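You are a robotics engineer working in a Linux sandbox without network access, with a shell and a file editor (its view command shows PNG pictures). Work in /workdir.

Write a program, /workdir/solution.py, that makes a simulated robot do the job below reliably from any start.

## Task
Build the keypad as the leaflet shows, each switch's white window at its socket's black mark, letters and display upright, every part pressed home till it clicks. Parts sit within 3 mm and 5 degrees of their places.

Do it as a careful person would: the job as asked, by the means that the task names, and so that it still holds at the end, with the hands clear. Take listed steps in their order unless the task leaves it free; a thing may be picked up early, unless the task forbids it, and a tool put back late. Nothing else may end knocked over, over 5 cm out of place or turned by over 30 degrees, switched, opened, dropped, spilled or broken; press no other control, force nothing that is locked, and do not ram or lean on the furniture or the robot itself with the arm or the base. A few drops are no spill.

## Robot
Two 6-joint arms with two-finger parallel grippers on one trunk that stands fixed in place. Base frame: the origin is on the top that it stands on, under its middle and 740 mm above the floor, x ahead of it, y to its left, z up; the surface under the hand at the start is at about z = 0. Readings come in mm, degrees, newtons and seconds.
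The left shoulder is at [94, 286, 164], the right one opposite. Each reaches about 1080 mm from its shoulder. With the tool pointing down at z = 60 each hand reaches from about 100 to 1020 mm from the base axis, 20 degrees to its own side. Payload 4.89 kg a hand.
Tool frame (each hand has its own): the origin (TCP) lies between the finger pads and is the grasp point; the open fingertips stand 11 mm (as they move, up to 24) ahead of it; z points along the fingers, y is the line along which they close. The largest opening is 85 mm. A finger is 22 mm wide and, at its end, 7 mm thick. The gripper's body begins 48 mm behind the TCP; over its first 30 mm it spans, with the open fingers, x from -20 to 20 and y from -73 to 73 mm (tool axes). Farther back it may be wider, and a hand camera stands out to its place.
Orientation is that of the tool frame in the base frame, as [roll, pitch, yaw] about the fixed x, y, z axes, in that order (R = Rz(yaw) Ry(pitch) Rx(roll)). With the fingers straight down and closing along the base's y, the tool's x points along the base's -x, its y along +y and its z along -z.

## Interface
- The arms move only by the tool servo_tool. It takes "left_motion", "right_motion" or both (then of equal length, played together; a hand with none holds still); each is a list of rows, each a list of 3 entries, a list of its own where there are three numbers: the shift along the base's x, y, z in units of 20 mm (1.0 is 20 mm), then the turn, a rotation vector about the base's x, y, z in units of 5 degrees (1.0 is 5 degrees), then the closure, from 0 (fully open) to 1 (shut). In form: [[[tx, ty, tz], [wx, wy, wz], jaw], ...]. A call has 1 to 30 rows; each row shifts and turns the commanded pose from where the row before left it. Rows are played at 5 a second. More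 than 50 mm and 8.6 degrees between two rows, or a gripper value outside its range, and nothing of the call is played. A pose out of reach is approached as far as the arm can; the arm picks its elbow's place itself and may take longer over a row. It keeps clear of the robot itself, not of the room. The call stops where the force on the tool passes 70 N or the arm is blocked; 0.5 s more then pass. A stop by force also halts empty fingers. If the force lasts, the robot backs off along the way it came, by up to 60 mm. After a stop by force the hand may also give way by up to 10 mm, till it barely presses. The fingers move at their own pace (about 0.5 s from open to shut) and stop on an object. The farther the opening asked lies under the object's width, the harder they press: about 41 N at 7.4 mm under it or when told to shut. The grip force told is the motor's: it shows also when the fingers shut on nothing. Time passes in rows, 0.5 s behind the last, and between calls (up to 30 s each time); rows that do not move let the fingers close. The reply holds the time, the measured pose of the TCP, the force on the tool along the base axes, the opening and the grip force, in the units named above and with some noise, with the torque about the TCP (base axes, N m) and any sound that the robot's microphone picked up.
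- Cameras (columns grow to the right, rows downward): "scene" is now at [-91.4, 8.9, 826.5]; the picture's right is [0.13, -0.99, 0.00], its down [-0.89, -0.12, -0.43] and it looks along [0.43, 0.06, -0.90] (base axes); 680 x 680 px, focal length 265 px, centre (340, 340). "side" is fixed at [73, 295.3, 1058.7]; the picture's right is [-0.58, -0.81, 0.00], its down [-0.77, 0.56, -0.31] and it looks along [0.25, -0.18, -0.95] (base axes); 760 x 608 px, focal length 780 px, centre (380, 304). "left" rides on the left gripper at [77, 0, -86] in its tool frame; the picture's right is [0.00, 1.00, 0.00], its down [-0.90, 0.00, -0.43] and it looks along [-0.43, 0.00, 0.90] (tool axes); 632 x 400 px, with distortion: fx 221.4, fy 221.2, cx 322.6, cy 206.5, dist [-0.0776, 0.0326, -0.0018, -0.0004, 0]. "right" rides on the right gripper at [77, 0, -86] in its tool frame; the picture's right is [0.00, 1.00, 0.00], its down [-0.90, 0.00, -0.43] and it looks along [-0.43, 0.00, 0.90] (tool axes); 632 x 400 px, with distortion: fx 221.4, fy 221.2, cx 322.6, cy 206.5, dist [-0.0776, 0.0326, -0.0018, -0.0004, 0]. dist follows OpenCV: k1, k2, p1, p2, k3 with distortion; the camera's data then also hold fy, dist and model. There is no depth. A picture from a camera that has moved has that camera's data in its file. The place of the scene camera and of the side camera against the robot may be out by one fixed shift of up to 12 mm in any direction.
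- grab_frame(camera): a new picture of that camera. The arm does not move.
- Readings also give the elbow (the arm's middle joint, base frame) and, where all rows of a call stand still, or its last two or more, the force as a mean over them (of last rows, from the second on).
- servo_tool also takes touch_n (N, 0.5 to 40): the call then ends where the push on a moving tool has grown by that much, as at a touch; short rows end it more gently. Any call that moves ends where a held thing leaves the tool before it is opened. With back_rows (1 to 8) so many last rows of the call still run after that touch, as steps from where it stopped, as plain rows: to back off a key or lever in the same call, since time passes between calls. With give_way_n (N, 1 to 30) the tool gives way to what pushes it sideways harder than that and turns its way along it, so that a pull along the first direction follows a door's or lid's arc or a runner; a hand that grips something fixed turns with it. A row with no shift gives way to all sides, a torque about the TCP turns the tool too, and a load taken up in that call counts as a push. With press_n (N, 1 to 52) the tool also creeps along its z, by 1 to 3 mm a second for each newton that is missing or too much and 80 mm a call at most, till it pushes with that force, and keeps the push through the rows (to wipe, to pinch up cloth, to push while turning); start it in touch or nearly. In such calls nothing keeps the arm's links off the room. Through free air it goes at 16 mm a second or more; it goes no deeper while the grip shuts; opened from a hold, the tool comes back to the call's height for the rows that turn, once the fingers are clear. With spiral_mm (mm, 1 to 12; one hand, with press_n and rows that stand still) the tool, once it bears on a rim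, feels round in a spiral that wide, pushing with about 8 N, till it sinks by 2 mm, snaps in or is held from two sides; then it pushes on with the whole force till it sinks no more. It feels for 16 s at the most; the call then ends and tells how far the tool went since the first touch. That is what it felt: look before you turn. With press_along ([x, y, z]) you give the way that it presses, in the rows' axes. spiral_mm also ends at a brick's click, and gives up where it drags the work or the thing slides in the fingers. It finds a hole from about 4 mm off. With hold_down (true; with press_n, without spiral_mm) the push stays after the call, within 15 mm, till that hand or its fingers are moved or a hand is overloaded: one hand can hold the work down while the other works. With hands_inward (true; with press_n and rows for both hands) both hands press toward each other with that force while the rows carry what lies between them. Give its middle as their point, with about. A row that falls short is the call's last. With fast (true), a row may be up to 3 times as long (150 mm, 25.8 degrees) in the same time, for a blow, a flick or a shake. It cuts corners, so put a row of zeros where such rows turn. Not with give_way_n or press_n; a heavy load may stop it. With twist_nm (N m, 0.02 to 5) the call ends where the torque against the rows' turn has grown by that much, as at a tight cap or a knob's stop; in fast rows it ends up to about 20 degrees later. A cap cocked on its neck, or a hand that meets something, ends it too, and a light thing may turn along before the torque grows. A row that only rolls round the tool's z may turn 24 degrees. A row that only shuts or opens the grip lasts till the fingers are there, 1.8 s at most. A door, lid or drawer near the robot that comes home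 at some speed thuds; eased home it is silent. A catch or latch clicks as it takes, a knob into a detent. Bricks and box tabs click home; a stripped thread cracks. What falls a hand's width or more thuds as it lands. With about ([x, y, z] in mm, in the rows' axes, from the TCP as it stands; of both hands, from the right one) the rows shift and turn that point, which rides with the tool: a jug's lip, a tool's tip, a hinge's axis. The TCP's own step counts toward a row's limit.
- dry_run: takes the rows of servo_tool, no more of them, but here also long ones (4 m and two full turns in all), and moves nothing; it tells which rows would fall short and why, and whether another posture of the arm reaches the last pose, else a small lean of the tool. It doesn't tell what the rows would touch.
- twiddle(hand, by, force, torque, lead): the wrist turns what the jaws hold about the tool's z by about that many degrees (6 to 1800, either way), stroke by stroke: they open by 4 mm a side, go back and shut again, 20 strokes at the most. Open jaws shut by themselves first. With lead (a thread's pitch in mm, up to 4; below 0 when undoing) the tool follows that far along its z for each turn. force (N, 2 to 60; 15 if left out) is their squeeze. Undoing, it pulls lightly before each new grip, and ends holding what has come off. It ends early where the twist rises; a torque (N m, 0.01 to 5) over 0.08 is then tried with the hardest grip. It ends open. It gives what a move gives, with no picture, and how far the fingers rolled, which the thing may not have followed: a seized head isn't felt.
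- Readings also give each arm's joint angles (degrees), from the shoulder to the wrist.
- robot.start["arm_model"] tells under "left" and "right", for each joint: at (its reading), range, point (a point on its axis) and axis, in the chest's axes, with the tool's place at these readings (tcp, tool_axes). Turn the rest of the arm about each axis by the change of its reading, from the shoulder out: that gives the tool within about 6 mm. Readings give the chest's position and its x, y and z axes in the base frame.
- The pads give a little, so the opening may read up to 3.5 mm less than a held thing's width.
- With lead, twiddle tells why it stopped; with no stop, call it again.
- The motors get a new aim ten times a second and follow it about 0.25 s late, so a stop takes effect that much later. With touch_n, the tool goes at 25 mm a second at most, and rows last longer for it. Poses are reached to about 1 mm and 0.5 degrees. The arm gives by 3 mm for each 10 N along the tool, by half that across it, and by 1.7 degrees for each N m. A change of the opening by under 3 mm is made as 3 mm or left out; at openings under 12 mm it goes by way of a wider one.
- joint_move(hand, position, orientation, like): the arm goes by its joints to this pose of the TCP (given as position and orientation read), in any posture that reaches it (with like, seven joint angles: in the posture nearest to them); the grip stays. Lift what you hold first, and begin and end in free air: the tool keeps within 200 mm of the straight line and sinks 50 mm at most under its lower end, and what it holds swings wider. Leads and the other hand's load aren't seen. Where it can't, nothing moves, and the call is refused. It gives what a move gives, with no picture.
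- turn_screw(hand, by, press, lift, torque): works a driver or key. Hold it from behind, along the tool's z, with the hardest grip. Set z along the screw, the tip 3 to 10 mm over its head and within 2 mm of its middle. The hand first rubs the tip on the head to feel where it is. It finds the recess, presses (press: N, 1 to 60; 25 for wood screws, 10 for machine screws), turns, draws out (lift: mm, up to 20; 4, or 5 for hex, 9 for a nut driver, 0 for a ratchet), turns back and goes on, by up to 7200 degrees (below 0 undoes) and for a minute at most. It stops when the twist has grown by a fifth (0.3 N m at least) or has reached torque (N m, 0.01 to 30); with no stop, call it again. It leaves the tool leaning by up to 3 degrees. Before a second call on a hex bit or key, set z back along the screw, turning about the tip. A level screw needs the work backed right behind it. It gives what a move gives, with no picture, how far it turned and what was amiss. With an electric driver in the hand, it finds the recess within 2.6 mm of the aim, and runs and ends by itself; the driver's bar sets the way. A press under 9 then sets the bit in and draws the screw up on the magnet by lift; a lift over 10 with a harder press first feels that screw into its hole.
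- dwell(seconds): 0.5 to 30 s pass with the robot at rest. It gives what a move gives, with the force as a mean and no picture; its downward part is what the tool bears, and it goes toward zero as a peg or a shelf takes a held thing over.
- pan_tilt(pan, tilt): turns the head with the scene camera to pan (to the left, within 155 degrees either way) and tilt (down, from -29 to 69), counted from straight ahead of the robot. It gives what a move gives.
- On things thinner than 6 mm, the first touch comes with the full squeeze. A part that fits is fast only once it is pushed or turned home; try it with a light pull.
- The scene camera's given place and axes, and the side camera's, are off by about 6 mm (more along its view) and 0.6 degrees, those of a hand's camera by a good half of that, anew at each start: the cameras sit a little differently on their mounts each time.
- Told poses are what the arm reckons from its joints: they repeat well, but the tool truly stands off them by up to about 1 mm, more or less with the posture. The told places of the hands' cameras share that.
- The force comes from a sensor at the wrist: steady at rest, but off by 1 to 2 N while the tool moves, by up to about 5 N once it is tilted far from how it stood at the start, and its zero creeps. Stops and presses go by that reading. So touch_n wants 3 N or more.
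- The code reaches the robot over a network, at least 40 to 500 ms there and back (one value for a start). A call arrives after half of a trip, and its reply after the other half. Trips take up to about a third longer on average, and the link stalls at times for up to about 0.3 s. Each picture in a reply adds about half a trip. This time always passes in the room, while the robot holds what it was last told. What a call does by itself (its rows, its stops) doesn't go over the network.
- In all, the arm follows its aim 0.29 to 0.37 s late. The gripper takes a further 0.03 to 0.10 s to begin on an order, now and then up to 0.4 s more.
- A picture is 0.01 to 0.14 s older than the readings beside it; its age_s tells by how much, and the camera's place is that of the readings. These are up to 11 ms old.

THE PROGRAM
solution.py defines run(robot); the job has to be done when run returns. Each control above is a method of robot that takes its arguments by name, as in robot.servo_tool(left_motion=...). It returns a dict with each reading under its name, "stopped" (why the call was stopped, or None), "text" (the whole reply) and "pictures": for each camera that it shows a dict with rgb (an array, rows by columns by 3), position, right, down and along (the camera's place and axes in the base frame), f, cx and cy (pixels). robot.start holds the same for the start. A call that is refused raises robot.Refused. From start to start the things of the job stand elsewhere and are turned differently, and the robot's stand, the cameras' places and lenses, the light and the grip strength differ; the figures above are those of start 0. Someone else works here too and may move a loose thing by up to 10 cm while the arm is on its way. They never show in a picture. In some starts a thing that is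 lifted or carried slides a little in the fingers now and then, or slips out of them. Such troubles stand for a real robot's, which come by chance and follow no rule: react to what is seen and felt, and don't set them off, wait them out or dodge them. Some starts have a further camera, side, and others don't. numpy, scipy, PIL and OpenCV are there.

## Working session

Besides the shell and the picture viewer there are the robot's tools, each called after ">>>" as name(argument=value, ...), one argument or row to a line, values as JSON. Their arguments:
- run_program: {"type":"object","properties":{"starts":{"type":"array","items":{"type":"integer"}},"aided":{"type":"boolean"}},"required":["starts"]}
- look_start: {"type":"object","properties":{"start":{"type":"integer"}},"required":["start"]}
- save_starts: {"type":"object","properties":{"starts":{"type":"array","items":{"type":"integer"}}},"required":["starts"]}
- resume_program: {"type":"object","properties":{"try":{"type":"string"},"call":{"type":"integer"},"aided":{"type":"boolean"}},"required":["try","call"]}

Start 0 reads:
time_s: 0.0
left_position: [504.7, 393.2, 342.9]
left_orientation: [180.0, 0.0, 179.8]
left_ft_force: [0.0, 0.0, 0.0]
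left_wrist_torque: [0.0, 0.0, 0.0]
left_grip_width: 85.3
left_grip_force: 0.0
left_joint angles: [-14.1, -9.1, 0.0, 98.9, 89.8, 90.0, -14.3]
left_elbow: [-2.9, 397.0, 584.0]
right_position: [475.0, -6.4, 256.3]
right_orientation: [-180.0, 0.0, -180.0]
right_ft_force: [0.0, 0.0, 0.0]
right_wrist_torque: [0.0, 0.0, 0.0]
right_grip_width: 85.3
right_grip_force: 0.1
right_joint angles: [31.7, 11.8, 0.0, 90.2, 102.1, 90.0, 31.7]
right_elbow: [130.1, -368.2, 580.0]
chest position: [0.0, -0.0, 164.0]
chest axes: [[1.0, 0.0, 0.0], [0.0, 1.0, 0.0], [0.0, 0.0, 1.0]]
head pan, tilt: [7.4, 64.4]
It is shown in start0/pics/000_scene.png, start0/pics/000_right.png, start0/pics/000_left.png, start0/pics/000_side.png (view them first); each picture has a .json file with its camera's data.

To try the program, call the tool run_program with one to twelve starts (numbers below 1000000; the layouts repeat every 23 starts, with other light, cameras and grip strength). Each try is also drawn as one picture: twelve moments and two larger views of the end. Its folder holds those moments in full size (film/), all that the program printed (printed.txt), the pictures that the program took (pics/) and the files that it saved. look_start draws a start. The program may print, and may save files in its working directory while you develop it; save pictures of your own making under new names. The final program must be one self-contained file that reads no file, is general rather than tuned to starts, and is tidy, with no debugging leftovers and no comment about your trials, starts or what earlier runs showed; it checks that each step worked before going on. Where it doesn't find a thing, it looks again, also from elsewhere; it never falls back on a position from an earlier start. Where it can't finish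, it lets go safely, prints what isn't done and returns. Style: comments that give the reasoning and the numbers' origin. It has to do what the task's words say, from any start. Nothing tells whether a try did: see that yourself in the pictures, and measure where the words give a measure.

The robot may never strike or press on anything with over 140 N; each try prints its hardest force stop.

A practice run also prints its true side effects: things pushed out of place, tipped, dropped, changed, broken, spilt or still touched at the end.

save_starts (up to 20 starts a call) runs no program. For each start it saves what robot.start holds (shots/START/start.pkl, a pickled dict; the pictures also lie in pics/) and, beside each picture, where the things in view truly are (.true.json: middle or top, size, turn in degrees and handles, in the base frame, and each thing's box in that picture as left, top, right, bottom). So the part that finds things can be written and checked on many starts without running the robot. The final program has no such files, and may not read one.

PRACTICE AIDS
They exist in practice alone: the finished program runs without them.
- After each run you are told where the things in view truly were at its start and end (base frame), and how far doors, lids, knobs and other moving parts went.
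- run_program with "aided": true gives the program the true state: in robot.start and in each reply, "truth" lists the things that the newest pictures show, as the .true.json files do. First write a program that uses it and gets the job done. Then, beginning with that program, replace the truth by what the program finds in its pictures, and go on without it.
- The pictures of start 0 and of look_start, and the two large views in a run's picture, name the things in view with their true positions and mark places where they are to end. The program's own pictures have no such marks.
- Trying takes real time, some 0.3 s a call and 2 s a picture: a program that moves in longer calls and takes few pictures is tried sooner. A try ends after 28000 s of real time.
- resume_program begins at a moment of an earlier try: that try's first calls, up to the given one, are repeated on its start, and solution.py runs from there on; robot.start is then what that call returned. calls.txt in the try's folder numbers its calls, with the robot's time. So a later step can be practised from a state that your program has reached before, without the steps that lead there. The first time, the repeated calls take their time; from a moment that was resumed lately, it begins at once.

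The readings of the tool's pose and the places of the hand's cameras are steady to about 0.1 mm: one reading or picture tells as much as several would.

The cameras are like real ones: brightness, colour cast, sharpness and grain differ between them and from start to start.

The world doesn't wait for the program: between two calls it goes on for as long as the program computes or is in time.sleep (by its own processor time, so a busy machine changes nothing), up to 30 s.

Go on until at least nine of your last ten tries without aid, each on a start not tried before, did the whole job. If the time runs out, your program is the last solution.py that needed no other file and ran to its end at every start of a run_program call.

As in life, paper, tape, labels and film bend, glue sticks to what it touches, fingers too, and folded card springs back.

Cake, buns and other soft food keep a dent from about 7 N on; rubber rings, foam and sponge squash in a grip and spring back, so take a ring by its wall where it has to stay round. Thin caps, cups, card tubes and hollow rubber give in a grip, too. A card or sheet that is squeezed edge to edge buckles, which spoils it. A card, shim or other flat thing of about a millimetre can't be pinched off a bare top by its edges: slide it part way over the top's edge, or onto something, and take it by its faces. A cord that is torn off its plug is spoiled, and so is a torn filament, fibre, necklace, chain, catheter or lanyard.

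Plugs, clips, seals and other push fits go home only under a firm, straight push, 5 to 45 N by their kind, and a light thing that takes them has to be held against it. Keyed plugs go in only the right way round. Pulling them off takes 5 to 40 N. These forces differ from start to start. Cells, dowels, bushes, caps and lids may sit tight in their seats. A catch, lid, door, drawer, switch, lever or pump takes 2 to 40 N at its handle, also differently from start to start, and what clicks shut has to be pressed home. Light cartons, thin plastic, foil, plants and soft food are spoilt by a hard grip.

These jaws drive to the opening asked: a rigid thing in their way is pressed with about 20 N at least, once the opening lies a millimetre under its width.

```bash
cd /workdir; ls -laR . | head -50; for f in start0/pics/*.json; do echo $f; cat $f; echo; done; nproc; free -g; python3 -c "import cv2, numpy, scipy; print(cv2.__version__, numpy.__version__, scipy.__version__)"
```

```text
.:
total 16
drwxr-xr-x  4 agent agent 4096 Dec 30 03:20 .
drwxr-xr-x 22 root  root  4096 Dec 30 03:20 ..
drwxr-xr-x  2 agent agent 4096 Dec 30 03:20 pics
drwxr-xr-x  3 agent agent 4096 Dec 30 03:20 start0

./pics:
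total 8
drwxr-xr-x 2 agent agent 4096 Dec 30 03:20 .
drwxr-xr-x 4 agent agent 4096 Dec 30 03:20 ..

./start0:
total 12
drwxr-xr-x 3 agent agent 4096 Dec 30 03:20 .
drwxr-xr-x 4 agent agent 4096 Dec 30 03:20 ..
drwxr-xr-x 2 agent agent 4096 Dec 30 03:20 pics

./start0/pics:
total 1788
drwxr-xr-x 2 agent agent   4096 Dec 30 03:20 .
drwxr-xr-x 3 agent agent   4096 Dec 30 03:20 ..
-rw-r--r-- 1 agent agent    273 Jan  1  1970 000_left.json
-rw-r--r-- 1 agent agent 318074 Jan  1  1970 000_left.png
-rw-r--r-- 1 agent agent    272 Jan  1  1970 000_right.json
-rw-r--r-- 1 agent agent 318145 Jan  1  1970 000_right.png
-rw-r--r-- 1 agent agent    192 Jan  1  1970 000_scene.json
-rw-r--r-- 1 agent agent 592866 Jan  1  1970 000_scene.png
-rw-r--r-- 1 agent agent    193 Jan  1  1970 000_side.json
-rw-r--r-- 1 agent agent 569501 Jan  1  1970 000_side.png
start0/pics/000_left.json
{"position": [427.9, 393.6, 428.8], "right": [0.0042, 1.0, 0.0002], "down": [0.9025, -0.0039, 0.4308], "along": [0.4308, -0.0017, -0.9025], "f": 221.4, "cx": 322.6, "cy": 206.5, "fy": 221.2, "dist": [-0.0776, 0.0326, -0.0018, -0.0004, 0], "model": "radial", "age_s": 0.112}
start0/pics/000_right.json
{"position": [397.6, -6.6, 341.9], "right": [0.0015, 1.0, 0.0004], "down": [0.9021, -0.0015, 0.4316], "along": [0.4316, -0.0004, -0.9021], "f": 221.4, "cx": 322.6, "cy": 206.5, "fy": 221.2, "dist": [-0.0776, 0.0326, -0.0018, -0.0004, 0], "model": "radial", "age_s": 0.128}
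start0/pics/000_scene.json
{"position": [-91.4, 8.9, 826.5], "right": [0.129, -0.9916, 0.0], "down": [-0.8943, -0.1164, -0.4321], "along": [0.4284, 0.0558, -0.9018], "f": 265.3, "cx": 340.0, "cy": 340.0, "age_s": 0.108}
start0/pics/000_side.json
{"position": [73.0, 295.3, 1058.7], "right": [-0.5848, -0.8112, 0.0], "down": [-0.7712, 0.556, -0.31], "along": [0.2515, -0.1813, -0.9507], "f": 779.5, "cx": 380.0, "cy": 304.0, "age_s": 0.103}
2
               total        used        free      shared  buff/cache   available
Mem:               3           0           3           0           0           3
Swap:              0           0           0
4.12.0 2.3.5 1.16.1
```

View /workdir/start0/pics/000_scene.png

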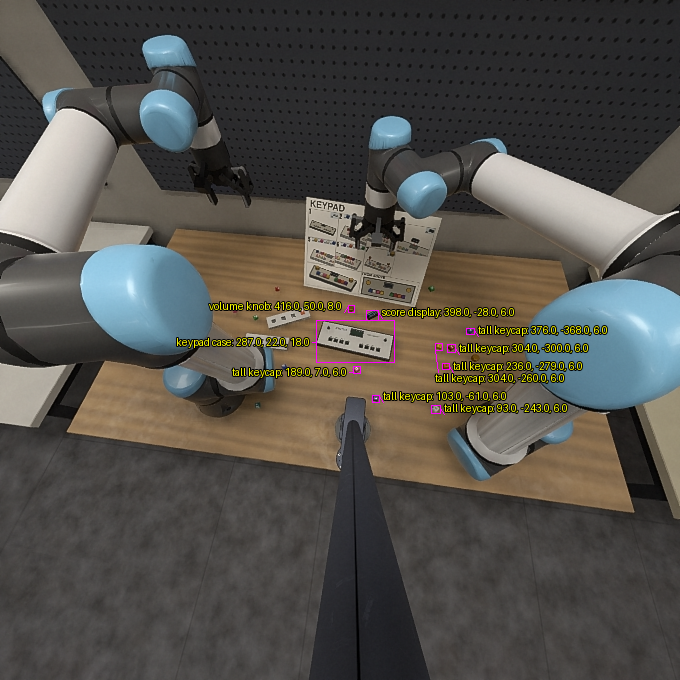

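View /workdir/start0/pics/000_right.png

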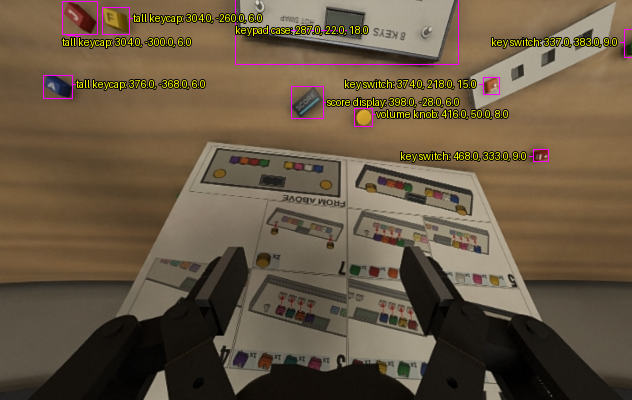

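View /workdir/start0/pics/000_left.png

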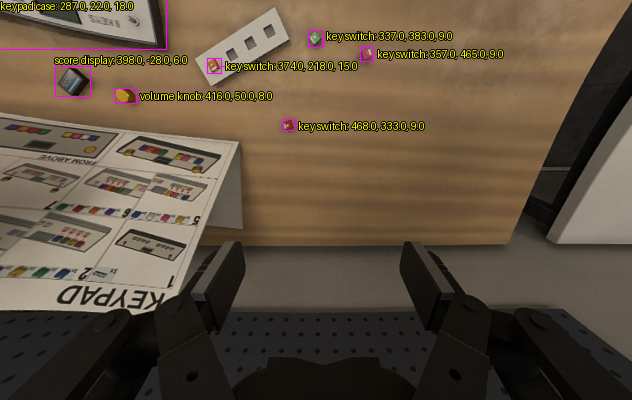

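View /workdir/start0/pics/000_side.png

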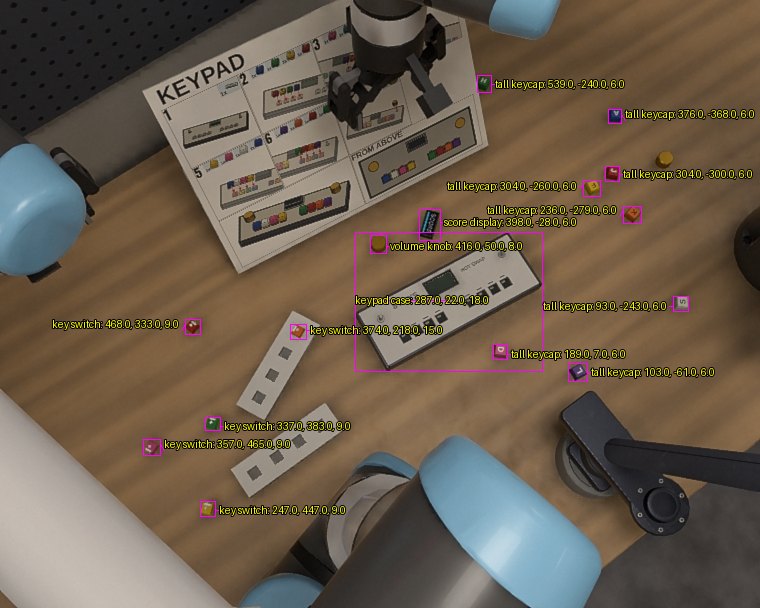

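>>> save_starts(
  starts=[0,1,2,3,4,5,6,7,8,9,10,11],
)

```text
shots/0: start.pkl, pics/000_scene.true.json, pics/000_right.true.json, pics/000_left.true.json, pics/000_side.true.json
shots/1: start.pkl, pics/000_scene.true.json, pics/000_right.true.json, pics/000_left.true.json, pics/000_side.true.json
shots/2: start.pkl, pics/000_scene.true.json, pics/000_right.true.json, pics/000_left.true.json, pics/000_side.true.json
shots/3: start.pkl, pics/000_scene.true.json, pics/000_right.true.json, pics/000_left.true.json, pics/000_side.true.json
shots/4: start.pkl, pics/000_scene.true.json, pics/000_right.true.json, pics/000_left.true.json, pics/000_side.true.json
shots/5: start.pkl, pics/000_scene.true.json, pics/000_right.true.json, pics/000_left.true.json, pics/000_side.true.json
shots/6: start.pkl, pics/000_scene.true.json, pics/000_right.true.json, pics/000_left.true.json, pics/000_side.true.json
shots/7: start.pkl, pics/000_scene.true.json, pics/000_right.true.json, pics/000_left.true.json, pics/000_side.true.json
shots/8: start.pkl, pics/000_scene.true.json, pics/000_right.true.json, pics/000_left.true.json, pics/000_side.true.json
shots/9: start.pkl, pics/000_scene.true.json, pics/000_right.true.json, pics/000_left.true.json, pics/000_side.true.json
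shots/10: start.pkl, pics/000_scene.true.json, pics/000_right.true.json, pics/000_left.true.json, pics/000_side.true.json
shots/11: start.pkl, pics/000_scene.true.json, pics/000_right.true.json, pics/000_left.true.json, pics/000_side.true.json
```

```bash
cd /workdir; ls -R shots/0; for f in shots/0/pics/*.true.json; do echo $f; cat $f; echo; done; python3 -c "
import pickle
s=pickle.load(open('shots/0/start.pkl','rb'))
for k,v in s.items():
    if k=='pictures':
        for c,p in v.items(): print(c,{a:(b if a!='rgb' else b.shape) for a,b in p.items()})
    else: print(k,':',v)
"
```

```text
shots/0:
pics
start.pkl

shots/0/pics:
000_left.json
000_left.png
000_left.true.json
000_right.json
000_right.png
000_right.true.json
000_scene.json
000_scene.png
000_scene.true.json
000_side.json
000_side.png
000_side.true.json
shots/0/pics/000_left.true.json
{"time_s": 0.0, "things": [{"name": "keypad case", "centre": [287.0, 22.0, 18.0], "size": [250.0, 92.0, 35.0], "yaw": -97.0, "tilt": 0, "foot_top_z": [0.0, 35.0], "box": [-65, -37, 166, 49]}, {"name": "key switch", "centre": [468.0, 333.0, 9.0], "size": [16.0, 16.0, 18.0], "yaw": -165.0, "tilt": 0, "foot_top_z": [0.0, 18.0], "box": [283, 119, 294, 130]}, {"name": "key switch", "centre": [247.0, 447.0, 9.0], "size": [16.0, 16.0, 18.0], "yaw": -139.0, "tilt": 0, "foot_top_z": [0.0, 18.0]}, {"name": "key switch", "centre": [337.0, 383.0, 9.0], "size": [16.0, 16.0, 18.0], "yaw": -139.0, "tilt": 0, "foot_top_z": [0.0, 18.0], "box": [308, 31, 322, 47]}, {"name": "key switch", "centre": [374.0, 218.0, 15.0], "size": [16.0, 16.0, 18.0], "yaw": -64.0, "tilt": 0, "foot_top_z": [6.0, 24.0], "box": [207, 58, 221, 73]}, {"name": "key switch", "centre": [357.0, 465.0, 9.0], "size": [16.0, 16.0, 18.0], "yaw": 24.0, "tilt": 0, "foot_top_z":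 [0.0, 18.0], "box": [360, 47, 373, 61]}, {"name": "score display", "centre": [398.0, -28.0, 6.0], "size": [40.0, 20.0, 12.0], "yaw": 128.0, "tilt": 0, "foot_top_z": [0.0, 12.0], "box": [55, 66, 90, 96]}, {"name": "tall keycap", "centre": [376.0, -368.0, 6.0], "size": [18.0, 18.0, 12.0], "yaw": 51.0, "tilt": 0, "foot_top_z": [0.0, 12.0]}, {"name": "tall keycap", "centre": [93.0, -243.0, 6.0], "size": [18.0, 18.0, 12.0], "yaw": -40.0, "tilt": 0, "foot_top_z": [0.0, 12.0]}, {"name": "tall keycap", "centre": [189.0, 7.0, 6.0], "size": [18.0, 18.0, 12.0], "yaw": 138.0, "tilt": 0, "foot_top_z": [0.0, 12.0]}, {"name": "tall keycap", "centre": [304.0, -260.0, 6.0], "size": [18.0, 18.0, 12.0], "yaw": 76.0, "tilt": 0, "foot_top_z": [0.0, 12.0]}, {"name": "tall keycap", "centre": [539.0, -240.0, 6.0], "size": [18.0, 18.0, 12.0], "yaw": -153.0, "tilt": 0, "foot_top_z": [0.0, 12.0]}, {"name": "tall keycap", "centre": [304.0, -300.0, 6.0], "size": [18.0, 18.0, 12.0], "yaw": 132.0, "tilt": 0, "foot_top_z": [0.0, 12.0]}, {"name": "tall keycap", "centre": [236.0, -279.0, 6.0], "size": [18.0, 18.0, 12.0], "yaw": 11.0, "tilt": 0, "foot_top_z": [0.0, 12.0]}, {"name": "tall keycap", "centre": [103.0, -61.0, 6.0], "size": [18.0, 18.0, 12.0], "yaw": -8.0, "tilt": 0, "foot_top_z": [0.0, 12.0]}, {"name": "volume knob", "centre": [416.0, 50.0, 8.0], "size": [22.0, 22.0, 16.0], "yaw": 14.0, "tilt": 0, "foot_top_z": [0.0, 16.0], "box": [115, 88, 136, 103]}]}
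shots/0/pics/000_right.true.json
{"time_s": 0.0, "things": [{"name": "keypad case", "centre": [287.0, 22.0, 18.0], "size": [250.0, 92.0, 35.0], "yaw": -97.0, "tilt": 0, "foot_top_z": [0.0, 35.0], "box": [235, -1, 458, 64]}, {"name": "key switch", "centre": [468.0, 333.0, 9.0], "size": [16.0, 16.0, 18.0], "yaw": -165.0, "tilt": 0, "foot_top_z": [0.0, 18.0], "box": [533, 149, 548, 161]}, {"name": "key switch", "centre": [247.0, 447.0, 9.0], "size": [16.0, 16.0, 18.0], "yaw": -139.0, "tilt": 0, "foot_top_z": [0.0, 18.0]}, {"name": "key switch", "centre": [337.0, 383.0, 9.0], "size": [16.0, 16.0, 18.0], "yaw": -139.0, "tilt": 0, "foot_top_z": [0.0, 18.0], "box": [624, 29, 663, 57]}, {"name": "key switch", "centre": [374.0, 218.0, 15.0], "size": [16.0, 16.0, 18.0], "yaw": -64.0, "tilt": 0, "foot_top_z": [6.0, 24.0], "box": [483, 77, 499, 94]}, {"name": "key switch", "centre": [357.0, 465.0, 9.0], "size": [16.0, 16.0, 18.0], "yaw": 24.0, "tilt": 0, "foot_top_z": [0.0, 18.0]}, {"name": "score display", "centre": [398.0, -28.0, 6.0], "size": [40.0, 20.0, 12.0], "yaw": 128.0, "tilt": 0, "foot_top_z": [0.0, 12.0], "box": [291, 86, 323, 118]}, {"name": "tall keycap", "centre": [376.0, -368.0, 6.0], "size": [18.0, 18.0, 12.0], "yaw": 51.0, "tilt": 0, "foot_top_z": [0.0, 12.0], "box": [43, 75, 72, 98]}, {"name": "tall keycap", "centre": [93.0, -243.0, 6.0], "size": [18.0, 18.0, 12.0], "yaw": -40.0, "tilt": 0, "foot_top_z": [0.0, 12.0]}, {"name": "tall keycap", "centre": [189.0, 7.0, 6.0], "size": [18.0, 18.0, 12.0], "yaw": 138.0, "tilt": 0, "foot_top_z": [0.0, 12.0]}, {"name": "tall keycap", "centre": [304.0, -260.0, 6.0], "size": [18.0, 18.0, 12.0], "yaw": 76.0, "tilt": 0, "foot_top_z": [0.0, 12.0], "box": [102, 7, 129, 34]}, {"name": "tall keycap", "centre": [539.0, -240.0, 6.0], "size":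 [18.0, 18.0, 12.0], "yaw": -153.0, "tilt": 0, "foot_top_z": [0.0, 12.0]}, {"name": "tall keycap", "centre": [304.0, -300.0, 6.0], "size": [18.0, 18.0, 12.0], "yaw": 132.0, "tilt": 0, "foot_top_z": [0.0, 12.0], "box": [62, 1, 97, 34]}, {"name": "tall keycap", "centre": [236.0, -279.0, 6.0], "size": [18.0, 18.0, 12.0], "yaw": 11.0, "tilt": 0, "foot_top_z": [0.0, 12.0]}, {"name": "tall keycap", "centre": [103.0, -61.0, 6.0], "size": [18.0, 18.0, 12.0], "yaw": -8.0, "tilt": 0, "foot_top_z": [0.0, 12.0]}, {"name": "volume knob", "centre": [416.0, 50.0, 8.0], "size": [22.0, 22.0, 16.0], "yaw": 14.0, "tilt": 0, "foot_top_z": [0.0, 16.0], "box": [354, 108, 372, 126]}]}
shots/0/pics/000_scene.true.json
{"time_s": 0.0, "things": [{"name": "keypad case", "centre": [287.0, 22.0, 18.0], "size": [250.0, 92.0, 35.0], "yaw": -97.0, "tilt": 0, "foot_top_z": [0.0, 35.0], "box": [316, 320, 394, 362]}, {"name": "key switch", "centre": [468.0, 333.0, 9.0], "size": [16.0, 16.0, 18.0], "yaw": -165.0, "tilt": 0, "foot_top_z": [0.0, 18.0]}, {"name": "key switch", "centre": [247.0, 447.0, 9.0], "size": [16.0, 16.0, 18.0], "yaw": -139.0, "tilt": 0, "foot_top_z": [0.0, 18.0]}, {"name": "key switch", "centre": [337.0, 383.0, 9.0], "size": [16.0, 16.0, 18.0], "yaw": -139.0, "tilt": 0, "foot_top_z": [0.0, 18.0]}, {"name": "key switch", "centre": [374.0, 218.0, 15.0], "size": [16.0, 16.0, 18.0], "yaw": -64.0, "tilt": 0, "foot_top_z": [6.0, 24.0]}, {"name": "key switch", "centre": [357.0, 465.0, 9.0], "size": [16.0, 16.0, 18.0], "yaw": 24.0, "tilt": 0, "foot_top_z": [0.0, 18.0]}, {"name": "score display", "centre": [398.0, -28.0, 6.0], "size": [40.0, 20.0, 12.0], "yaw": 128.0, "tilt": 0, "foot_top_z": [0.0, 12.0], "box": [366, 310, 378, 320]}, {"name": "tall keycap", "centre": [376.0, -368.0, 6.0], "size":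 [18.0, 18.0, 12.0], "yaw": 51.0, "tilt": 0, "foot_top_z": [0.0, 12.0], "box": [466, 328, 474, 334]}, {"name": "tall keycap", "centre": [93.0, -243.0, 6.0], "size": [18.0, 18.0, 12.0], "yaw": -40.0, "tilt": 0, "foot_top_z": [0.0, 12.0], "box": [431, 405, 440, 413]}, {"name": "tall keycap", "centre": [189.0, 7.0, 6.0], "size": [18.0, 18.0, 12.0], "yaw": 138.0, "tilt": 0, "foot_top_z": [0.0, 12.0], "box": [353, 366, 360, 373]}, {"name": "tall keycap", "centre": [304.0, -260.0, 6.0], "size": [18.0, 18.0, 12.0], "yaw": 76.0, "tilt": 0, "foot_top_z": [0.0, 12.0], "box": [435, 343, 442, 350]}, {"name": "tall keycap", "centre": [539.0, -240.0, 6.0], "size": [18.0, 18.0, 12.0], "yaw": -153.0, "tilt": 0, "foot_top_z": [0.0, 12.0]}, {"name": "tall keycap", "centre": [304.0, -300.0, 6.0], "size": [18.0, 18.0, 12.0], "yaw": 132.0, "tilt": 0, "foot_top_z": [0.0, 12.0], "box": [447, 344, 455, 352]}, {"name": "tall keycap", "centre": [236.0, -279.0, 6.0], "size": [18.0, 18.0, 12.0], "yaw": 11.0, "tilt": 0, "foot_top_z": [0.0, 12.0], "box": [442, 363, 449, 369]}, {"name": "tall keycap", "centre": [103.0, -61.0, 6.0], "size": [18.0, 18.0, 12.0], "yaw": -8.0, "tilt": 0, "foot_top_z": [0.0, 12.0], "box": [372, 395, 379, 402]}, {"name": "volume knob", "centre": [416.0, 50.0, 8.0], "size": [22.0, 22.0, 16.0], "yaw": 14.0, "tilt": 0, "foot_top_z": [0.0, 16.0], "box": [348, 305, 354, 312]}]}
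shots/0/pics/000_side.true.json
{"time_s": 0.0, "things": [{"name": "keypad case", "centre": [287.0, 22.0, 18.0], "size": [250.0, 92.0, 35.0], "yaw": -97.0, "tilt": 0, "foot_top_z": [0.0, 35.0], "box": [355, 232, 542, 371]}, {"name": "key switch", "centre": [468.0, 333.0, 9.0], "size": [16.0, 16.0, 18.0], "yaw": -165.0, "tilt": 0, "foot_top_z": [0.0, 18.0], "box": [185, 319, 200, 334]}, {"name": "key switch", "centre": [247.0, 447.0, 9.0], "size": [16.0, 16.0, 18.0], "yaw": -139.0, "tilt": 0, "foot_top_z": [0.0, 18.0], "box": [200, 501, 215, 516]}, {"name": "key switch", "centre": [337.0, 383.0, 9.0], "size": [16.0, 16.0, 18.0], "yaw": -139.0, "tilt": 0, "foot_top_z": [0.0, 18.0], "box": [205, 417, 220, 430]}, {"name": "key switch", "centre": [374.0, 218.0, 15.0], "size": [16.0, 16.0, 18.0], "yaw": -64.0, "tilt": 0, "foot_top_z": [6.0, 24.0], "box": [290, 324, 306, 339]}, {"name": "key switch", "centre": [357.0, 465.0, 9.0], "size": [16.0, 16.0, 18.0], "yaw": 24.0, "tilt": 0, "foot_top_z": [0.0, 18.0], "box": [143, 439, 160, 455]}, {"name": "score display", "centre": [398.0, -28.0, 6.0], "size": [40.0, 20.0, 12.0], "yaw": 128.0, "tilt": 0, "foot_top_z": [0.0, 12.0], "box": [419, 209, 440, 240]}, {"name": "tall keycap", "centre": [376.0, -368.0, 6.0], "size": [18.0, 18.0, 12.0], "yaw": 51.0, "tilt": 0, "foot_top_z": [0.0, 12.0], "box": [608, 109, 621, 123]}, {"name": "tall keycap", "centre": [93.0, -243.0, 6.0], "size": [18.0, 18.0, 12.0], "yaw": -40.0, "tilt": 0, "foot_top_z": [0.0, 12.0], "box": [673, 296, 688, 311]}, {"name": "tall keycap", "centre": [189.0, 7.0, 6.0], "size": [18.0, 18.0, 12.0], "yaw": 138.0, "tilt": 0, "foot_top_z": [0.0, 12.0], "box": [493, 344, 507, 359]}, {"name": "tall keycap", "centre": [304.0, -260.0, 6.0], "size": [18.0, 18.0, 12.0], "yaw": 76.0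, "tilt": 0, "foot_top_z": [0.0, 12.0], "box": [583, 180, 600, 196]}, {"name": "tall keycap", "centre": [539.0, -240.0, 6.0], "size": [18.0, 18.0, 12.0], "yaw": -153.0, "tilt": 0, "foot_top_z": [0.0, 12.0], "box": [477, 75, 491, 92]}, {"name": "tall keycap", "centre": [304.0, -300.0, 6.0], "size": [18.0, 18.0, 12.0], "yaw": 132.0, "tilt": 0, "foot_top_z": [0.0, 12.0], "box": [605, 166, 619, 181]}, {"name": "tall keycap", "centre": [236.0, -279.0, 6.0], "size": [18.0, 18.0, 12.0], "yaw": 11.0, "tilt": 0, "foot_top_z": [0.0, 12.0], "box": [623, 206, 641, 223]}, {"name": "tall keycap", "centre": [103.0, -61.0, 6.0], "size": [18.0, 18.0, 12.0], "yaw": -8.0, "tilt": 0, "foot_top_z": [0.0, 12.0], "box": [568, 363, 587, 381]}, {"name": "volume knob", "centre": [416.0, 50.0, 8.0], "size": [22.0, 22.0, 16.0], "yaw": 14.0, "tilt": 0, "foot_top_z": [0.0, 16.0], "box": [370, 235, 386, 253]}]}
stopped : None
text : time_s: 0.0
left_position: [504.7, 393.2, 342.9]
left_orientation: [180.0, 0.0, 179.8]
left_ft_force: [0.0, 0.0, 0.0]
left_wrist_torque: [0.0, 0.0, 0.0]
left_grip_width: 85.3
left_grip_force: 0.0
left_joint angles: [-14.1, -9.1, 0.0, 98.9, 89.8, 90.0, -14.3]
left_elbow: [-2.9, 397.0, 584.0]
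right_position: [475.0, -6.4, 256.3]
right_orientation: [-180.0, 0.0, -180.0]
right_ft_force: [0.0, 0.0, 0.0]
right_wrist_torque: [0.0, 0.0, 0.0]
right_grip_width: 85.3
right_grip_force: 0.1
right_joint angles: [31.7, 11.8, 0.0, 90.2, 102.1, 90.0, 31.7]
right_elbow: [130.1, -368.2, 580.0]
chest position: [0.0, -0.0, 164.0]
chest axes: [[1.0, 0.0, 0.0], [0.0, 1.0, 0.0], [0.0, 0.0, 1.0]]
head pan, tilt: [7.4, 64.4]
time_s : 0.0
left_position : [504.7, 393.2, 342.9]
left_orientation : [180.0, 0.0, 179.8]
left_ft_force : [0.0, 0.0, 0.0]
left_wrist_torque : [0.0, 0.0, 0.0]
left_grip_width : 85.3
left_grip_force : 0.0
left_joint angles : [-14.1, -9.1, 0.0, 98.9, 89.8, 90.0, -14.3]
left_elbow : [-2.9, 397.0, 584.0]
right_position : [475.0, -6.4, 256.3]
right_orientation : [-180.0, 0.0, -180.0]
right_ft_force : [0.0, 0.0, 0.0]
right_wrist_torque : [0.0, 0.0, 0.0]
right_grip_width : 85.3
right_grip_force : 0.1
right_joint angles : [31.7, 11.8, 0.0, 90.2, 102.1, 90.0, 31.7]
right_elbow : [130.1, -368.2, 580.0]
chest position : [0.0, -0.0, 164.0]
chest axes : [[1.0, 0.0, 0.0], [0.0, 1.0, 0.0], [0.0, 0.0, 1.0]]
head pan, tilt : [7.4, 64.4]
scene {'position': array([-91.4,   8.9, 826.5]), 'right': array([ 0.129 , -0.9916,  0.    ]), 'down': array([-0.8943, -0.1164, -0.4321]), 'along': array([ 0.4284,  0.0558, -0.9018]), 'f': 265.3, 'cx': 340.0, 'cy': 340.0, 'age_s': 0.108, 'rgb': (680, 680, 3)}
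right {'position': array([397.6,  -6.6, 341.9]), 'right': array([1.5e-03, 1.0e+00, 4.0e-04]), 'down': array([ 0.9021, -0.0015,  0.4316]), 'along': array([ 4.316e-01, -4.000e-04, -9.021e-01]), 'f': 221.4, 'cx': 322.6, 'cy': 206.5, 'fy': 221.2, 'dist': array([-0.0776,  0.0326, -0.0018, -0.0004,  0.    ]), 'model': 'radial', 'age_s': 0.128, 'rgb': (400, 632, 3)}
left {'position': array([427.9, 393.6, 428.8]), 'right': array([4.2e-03, 1.0e+00, 2.0e-04]), 'down': array([ 0.9025, -0.0039,  0.4308]), 'along': array([ 0.4308, -0.0017, -0.9025]), 'f': 221.4, 'cx': 322.6, 'cy': 206.5, 'fy': 221.2, 'dist': array([-0.0776,  0.0326, -0.0018, -0.0004,  0.    ]), 'model': 'radial', 'age_s': 0.112, 'rgb': (400, 632, 3)}
side {'position': array([  73. ,  295.3, 1058.7]), 'right': array([-0.5848, -0.8112,  0.    ]), 'down': array([-0.7712,  0.556 , -0.31  ]), 'along': array([ 0.2515, -0.1813, -0.9507]), 'f': 779.5, 'cx': 380.0, 'cy': 304.0, 'age_s': 0.103, 'rgb': (608, 760, 3)}
arm_model : {'left': {'at': [-14.08, -9.06, 0.0, 98.91, 89.84, 89.98, -14.27], 'range': [[-170.0, 170.0], [-95.0, 112.0], [0.0, 0.0], [2.0, 164.0], [-66.0, 273.0], [-170.0, 170.0], [-175.0, 175.0]], 'point': [[60.0, 420.0, 0.0], [93.6, 286.1, 0.0], [93.6, 286.1, 0.0], [-3.2, 396.9, 419.7], [377.0, 492.3, 420.8], [407.9, 369.1, 420.8], [504.9, 393.4, 320.7]], 'axis': [[0.0, 0.0, -1.0], [-0.2432, 0.97, 0.0], [0.0, 0.0, 0.0], [-0.2432, 0.97, 0.0], [0.2432, -0.97, 0.0], [0.97, 0.2432, -0.0003], [0.0002, 0.0004, 1.0]], 'slides': [False, False, False, False, False, False, False], 'tcp': [504.9, 393.3, 178.7], 'tool_axes': [[-1.0, 0.0033, 0.0002], [0.0033, 1.0, -0.0004], [-0.0002, -0.0004, -1.0]]}, 'right': {'at': [31.71, 11.8, 0.0, 90.23, 102.05, 90.04, 31.72], 'range': [[-170.0, 170.0], [-95.0, 112.0], [0.0, 0.0], [2.0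, 164.0], [-66.0, 273.0], [-170.0, 170.0], [-175.0, 175.0]], 'point': [[60.0, -420.0, 0.0], [-12.5, -302.6, 0.0], [-12.5, -302.6, 0.0], [130.3, -368.4, 416.1], [456.4, -166.8, 334.4], [389.6, -58.8, 334.4], [474.8, -6.3, 234.4]], 'axis': [[0.0, 0.0, 1.0], [-0.5256, 0.8507, 0.0], [0.0, 0.0, 0.0], [-0.5256, 0.8507, 0.0], [0.5256, -0.8507, 0.0], [-0.8507, -0.5256, -0.0004], [0.0007, -0.0004, -1.0]], 'slides': [False, False, False, False, False, False, False], 'tcp': [474.9, -6.3, 92.3], 'tool_axes': [[-1.0, 0.0002, -0.0007], [0.0002, 1.0, -0.0004], [0.0007, -0.0004, -1.0]]}}
```

```bash
cd /workdir; mkdir -p dev tmp; python3 -c "
import cv2, numpy as np
ims=[cv2.imread(f'shots/{i}/pics/000_side.png') for i in range(12)]
for k in range(3):
    cv2.imwrite(f'tmp/side{k}.png', np.vstack([np.hstack(ims[4*k:4*k+2]),np.hstack(ims[4*k+2:4*k+4])]))
print([i.shape for i in ims])
"
```

```text
[(608, 760, 3), (608, 760, 3), (608, 760, 3), (608, 760, 3), (608, 760, 3), (608, 760, 3), (608, 760, 3), (608, 760, 3), (608, 760, 3), (608, 760, 3), (608, 760, 3), (608, 760, 3)]
```

>>> save_starts(
  starts=[12,13,14,15,16,17,18,19,20,21,22],
)

```text
shots/12: start.pkl, pics/000_scene.true.json, pics/000_right.true.json, pics/000_left.true.json, pics/000_side.true.json
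shots/13: start.pkl, pics/000_scene.true.json, pics/000_right.true.json, pics/000_left.true.json, pics/000_side.true.json
shots/14: start.pkl, pics/000_scene.true.json, pics/000_right.true.json, pics/000_left.true.json, pics/000_side.true.json
shots/15: start.pkl, pics/000_scene.true.json, pics/000_right.true.json, pics/000_left.true.json, pics/000_side.true.json
shots/16: start.pkl, pics/000_scene.true.json, pics/000_right.true.json, pics/000_left.true.json, pics/000_side.true.json
shots/17: start.pkl, pics/000_scene.true.json, pics/000_right.true.json, pics/000_left.true.json, pics/000_side.true.json
shots/18: start.pkl, pics/000_scene.true.json, pics/000_right.true.json, pics/000_left.true.json, pics/000_side.true.json
shots/19: start.pkl, pics/000_scene.true.json, pics/000_right.true.json, pics/000_left.true.json, pics/000_side.true.json
shots/20: start.pkl, pics/000_scene.true.json, pics/000_right.true.json, pics/000_left.true.json, pics/000_side.true.json
shots/21: start.pkl, pics/000_scene.true.json, pics/000_right.true.json, pics/000_left.true.json, pics/000_side.true.json
shots/22: start.pkl, pics/000_scene.true.json, pics/000_right.true.json, pics/000_left.true.json, pics/000_side.true.json
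```

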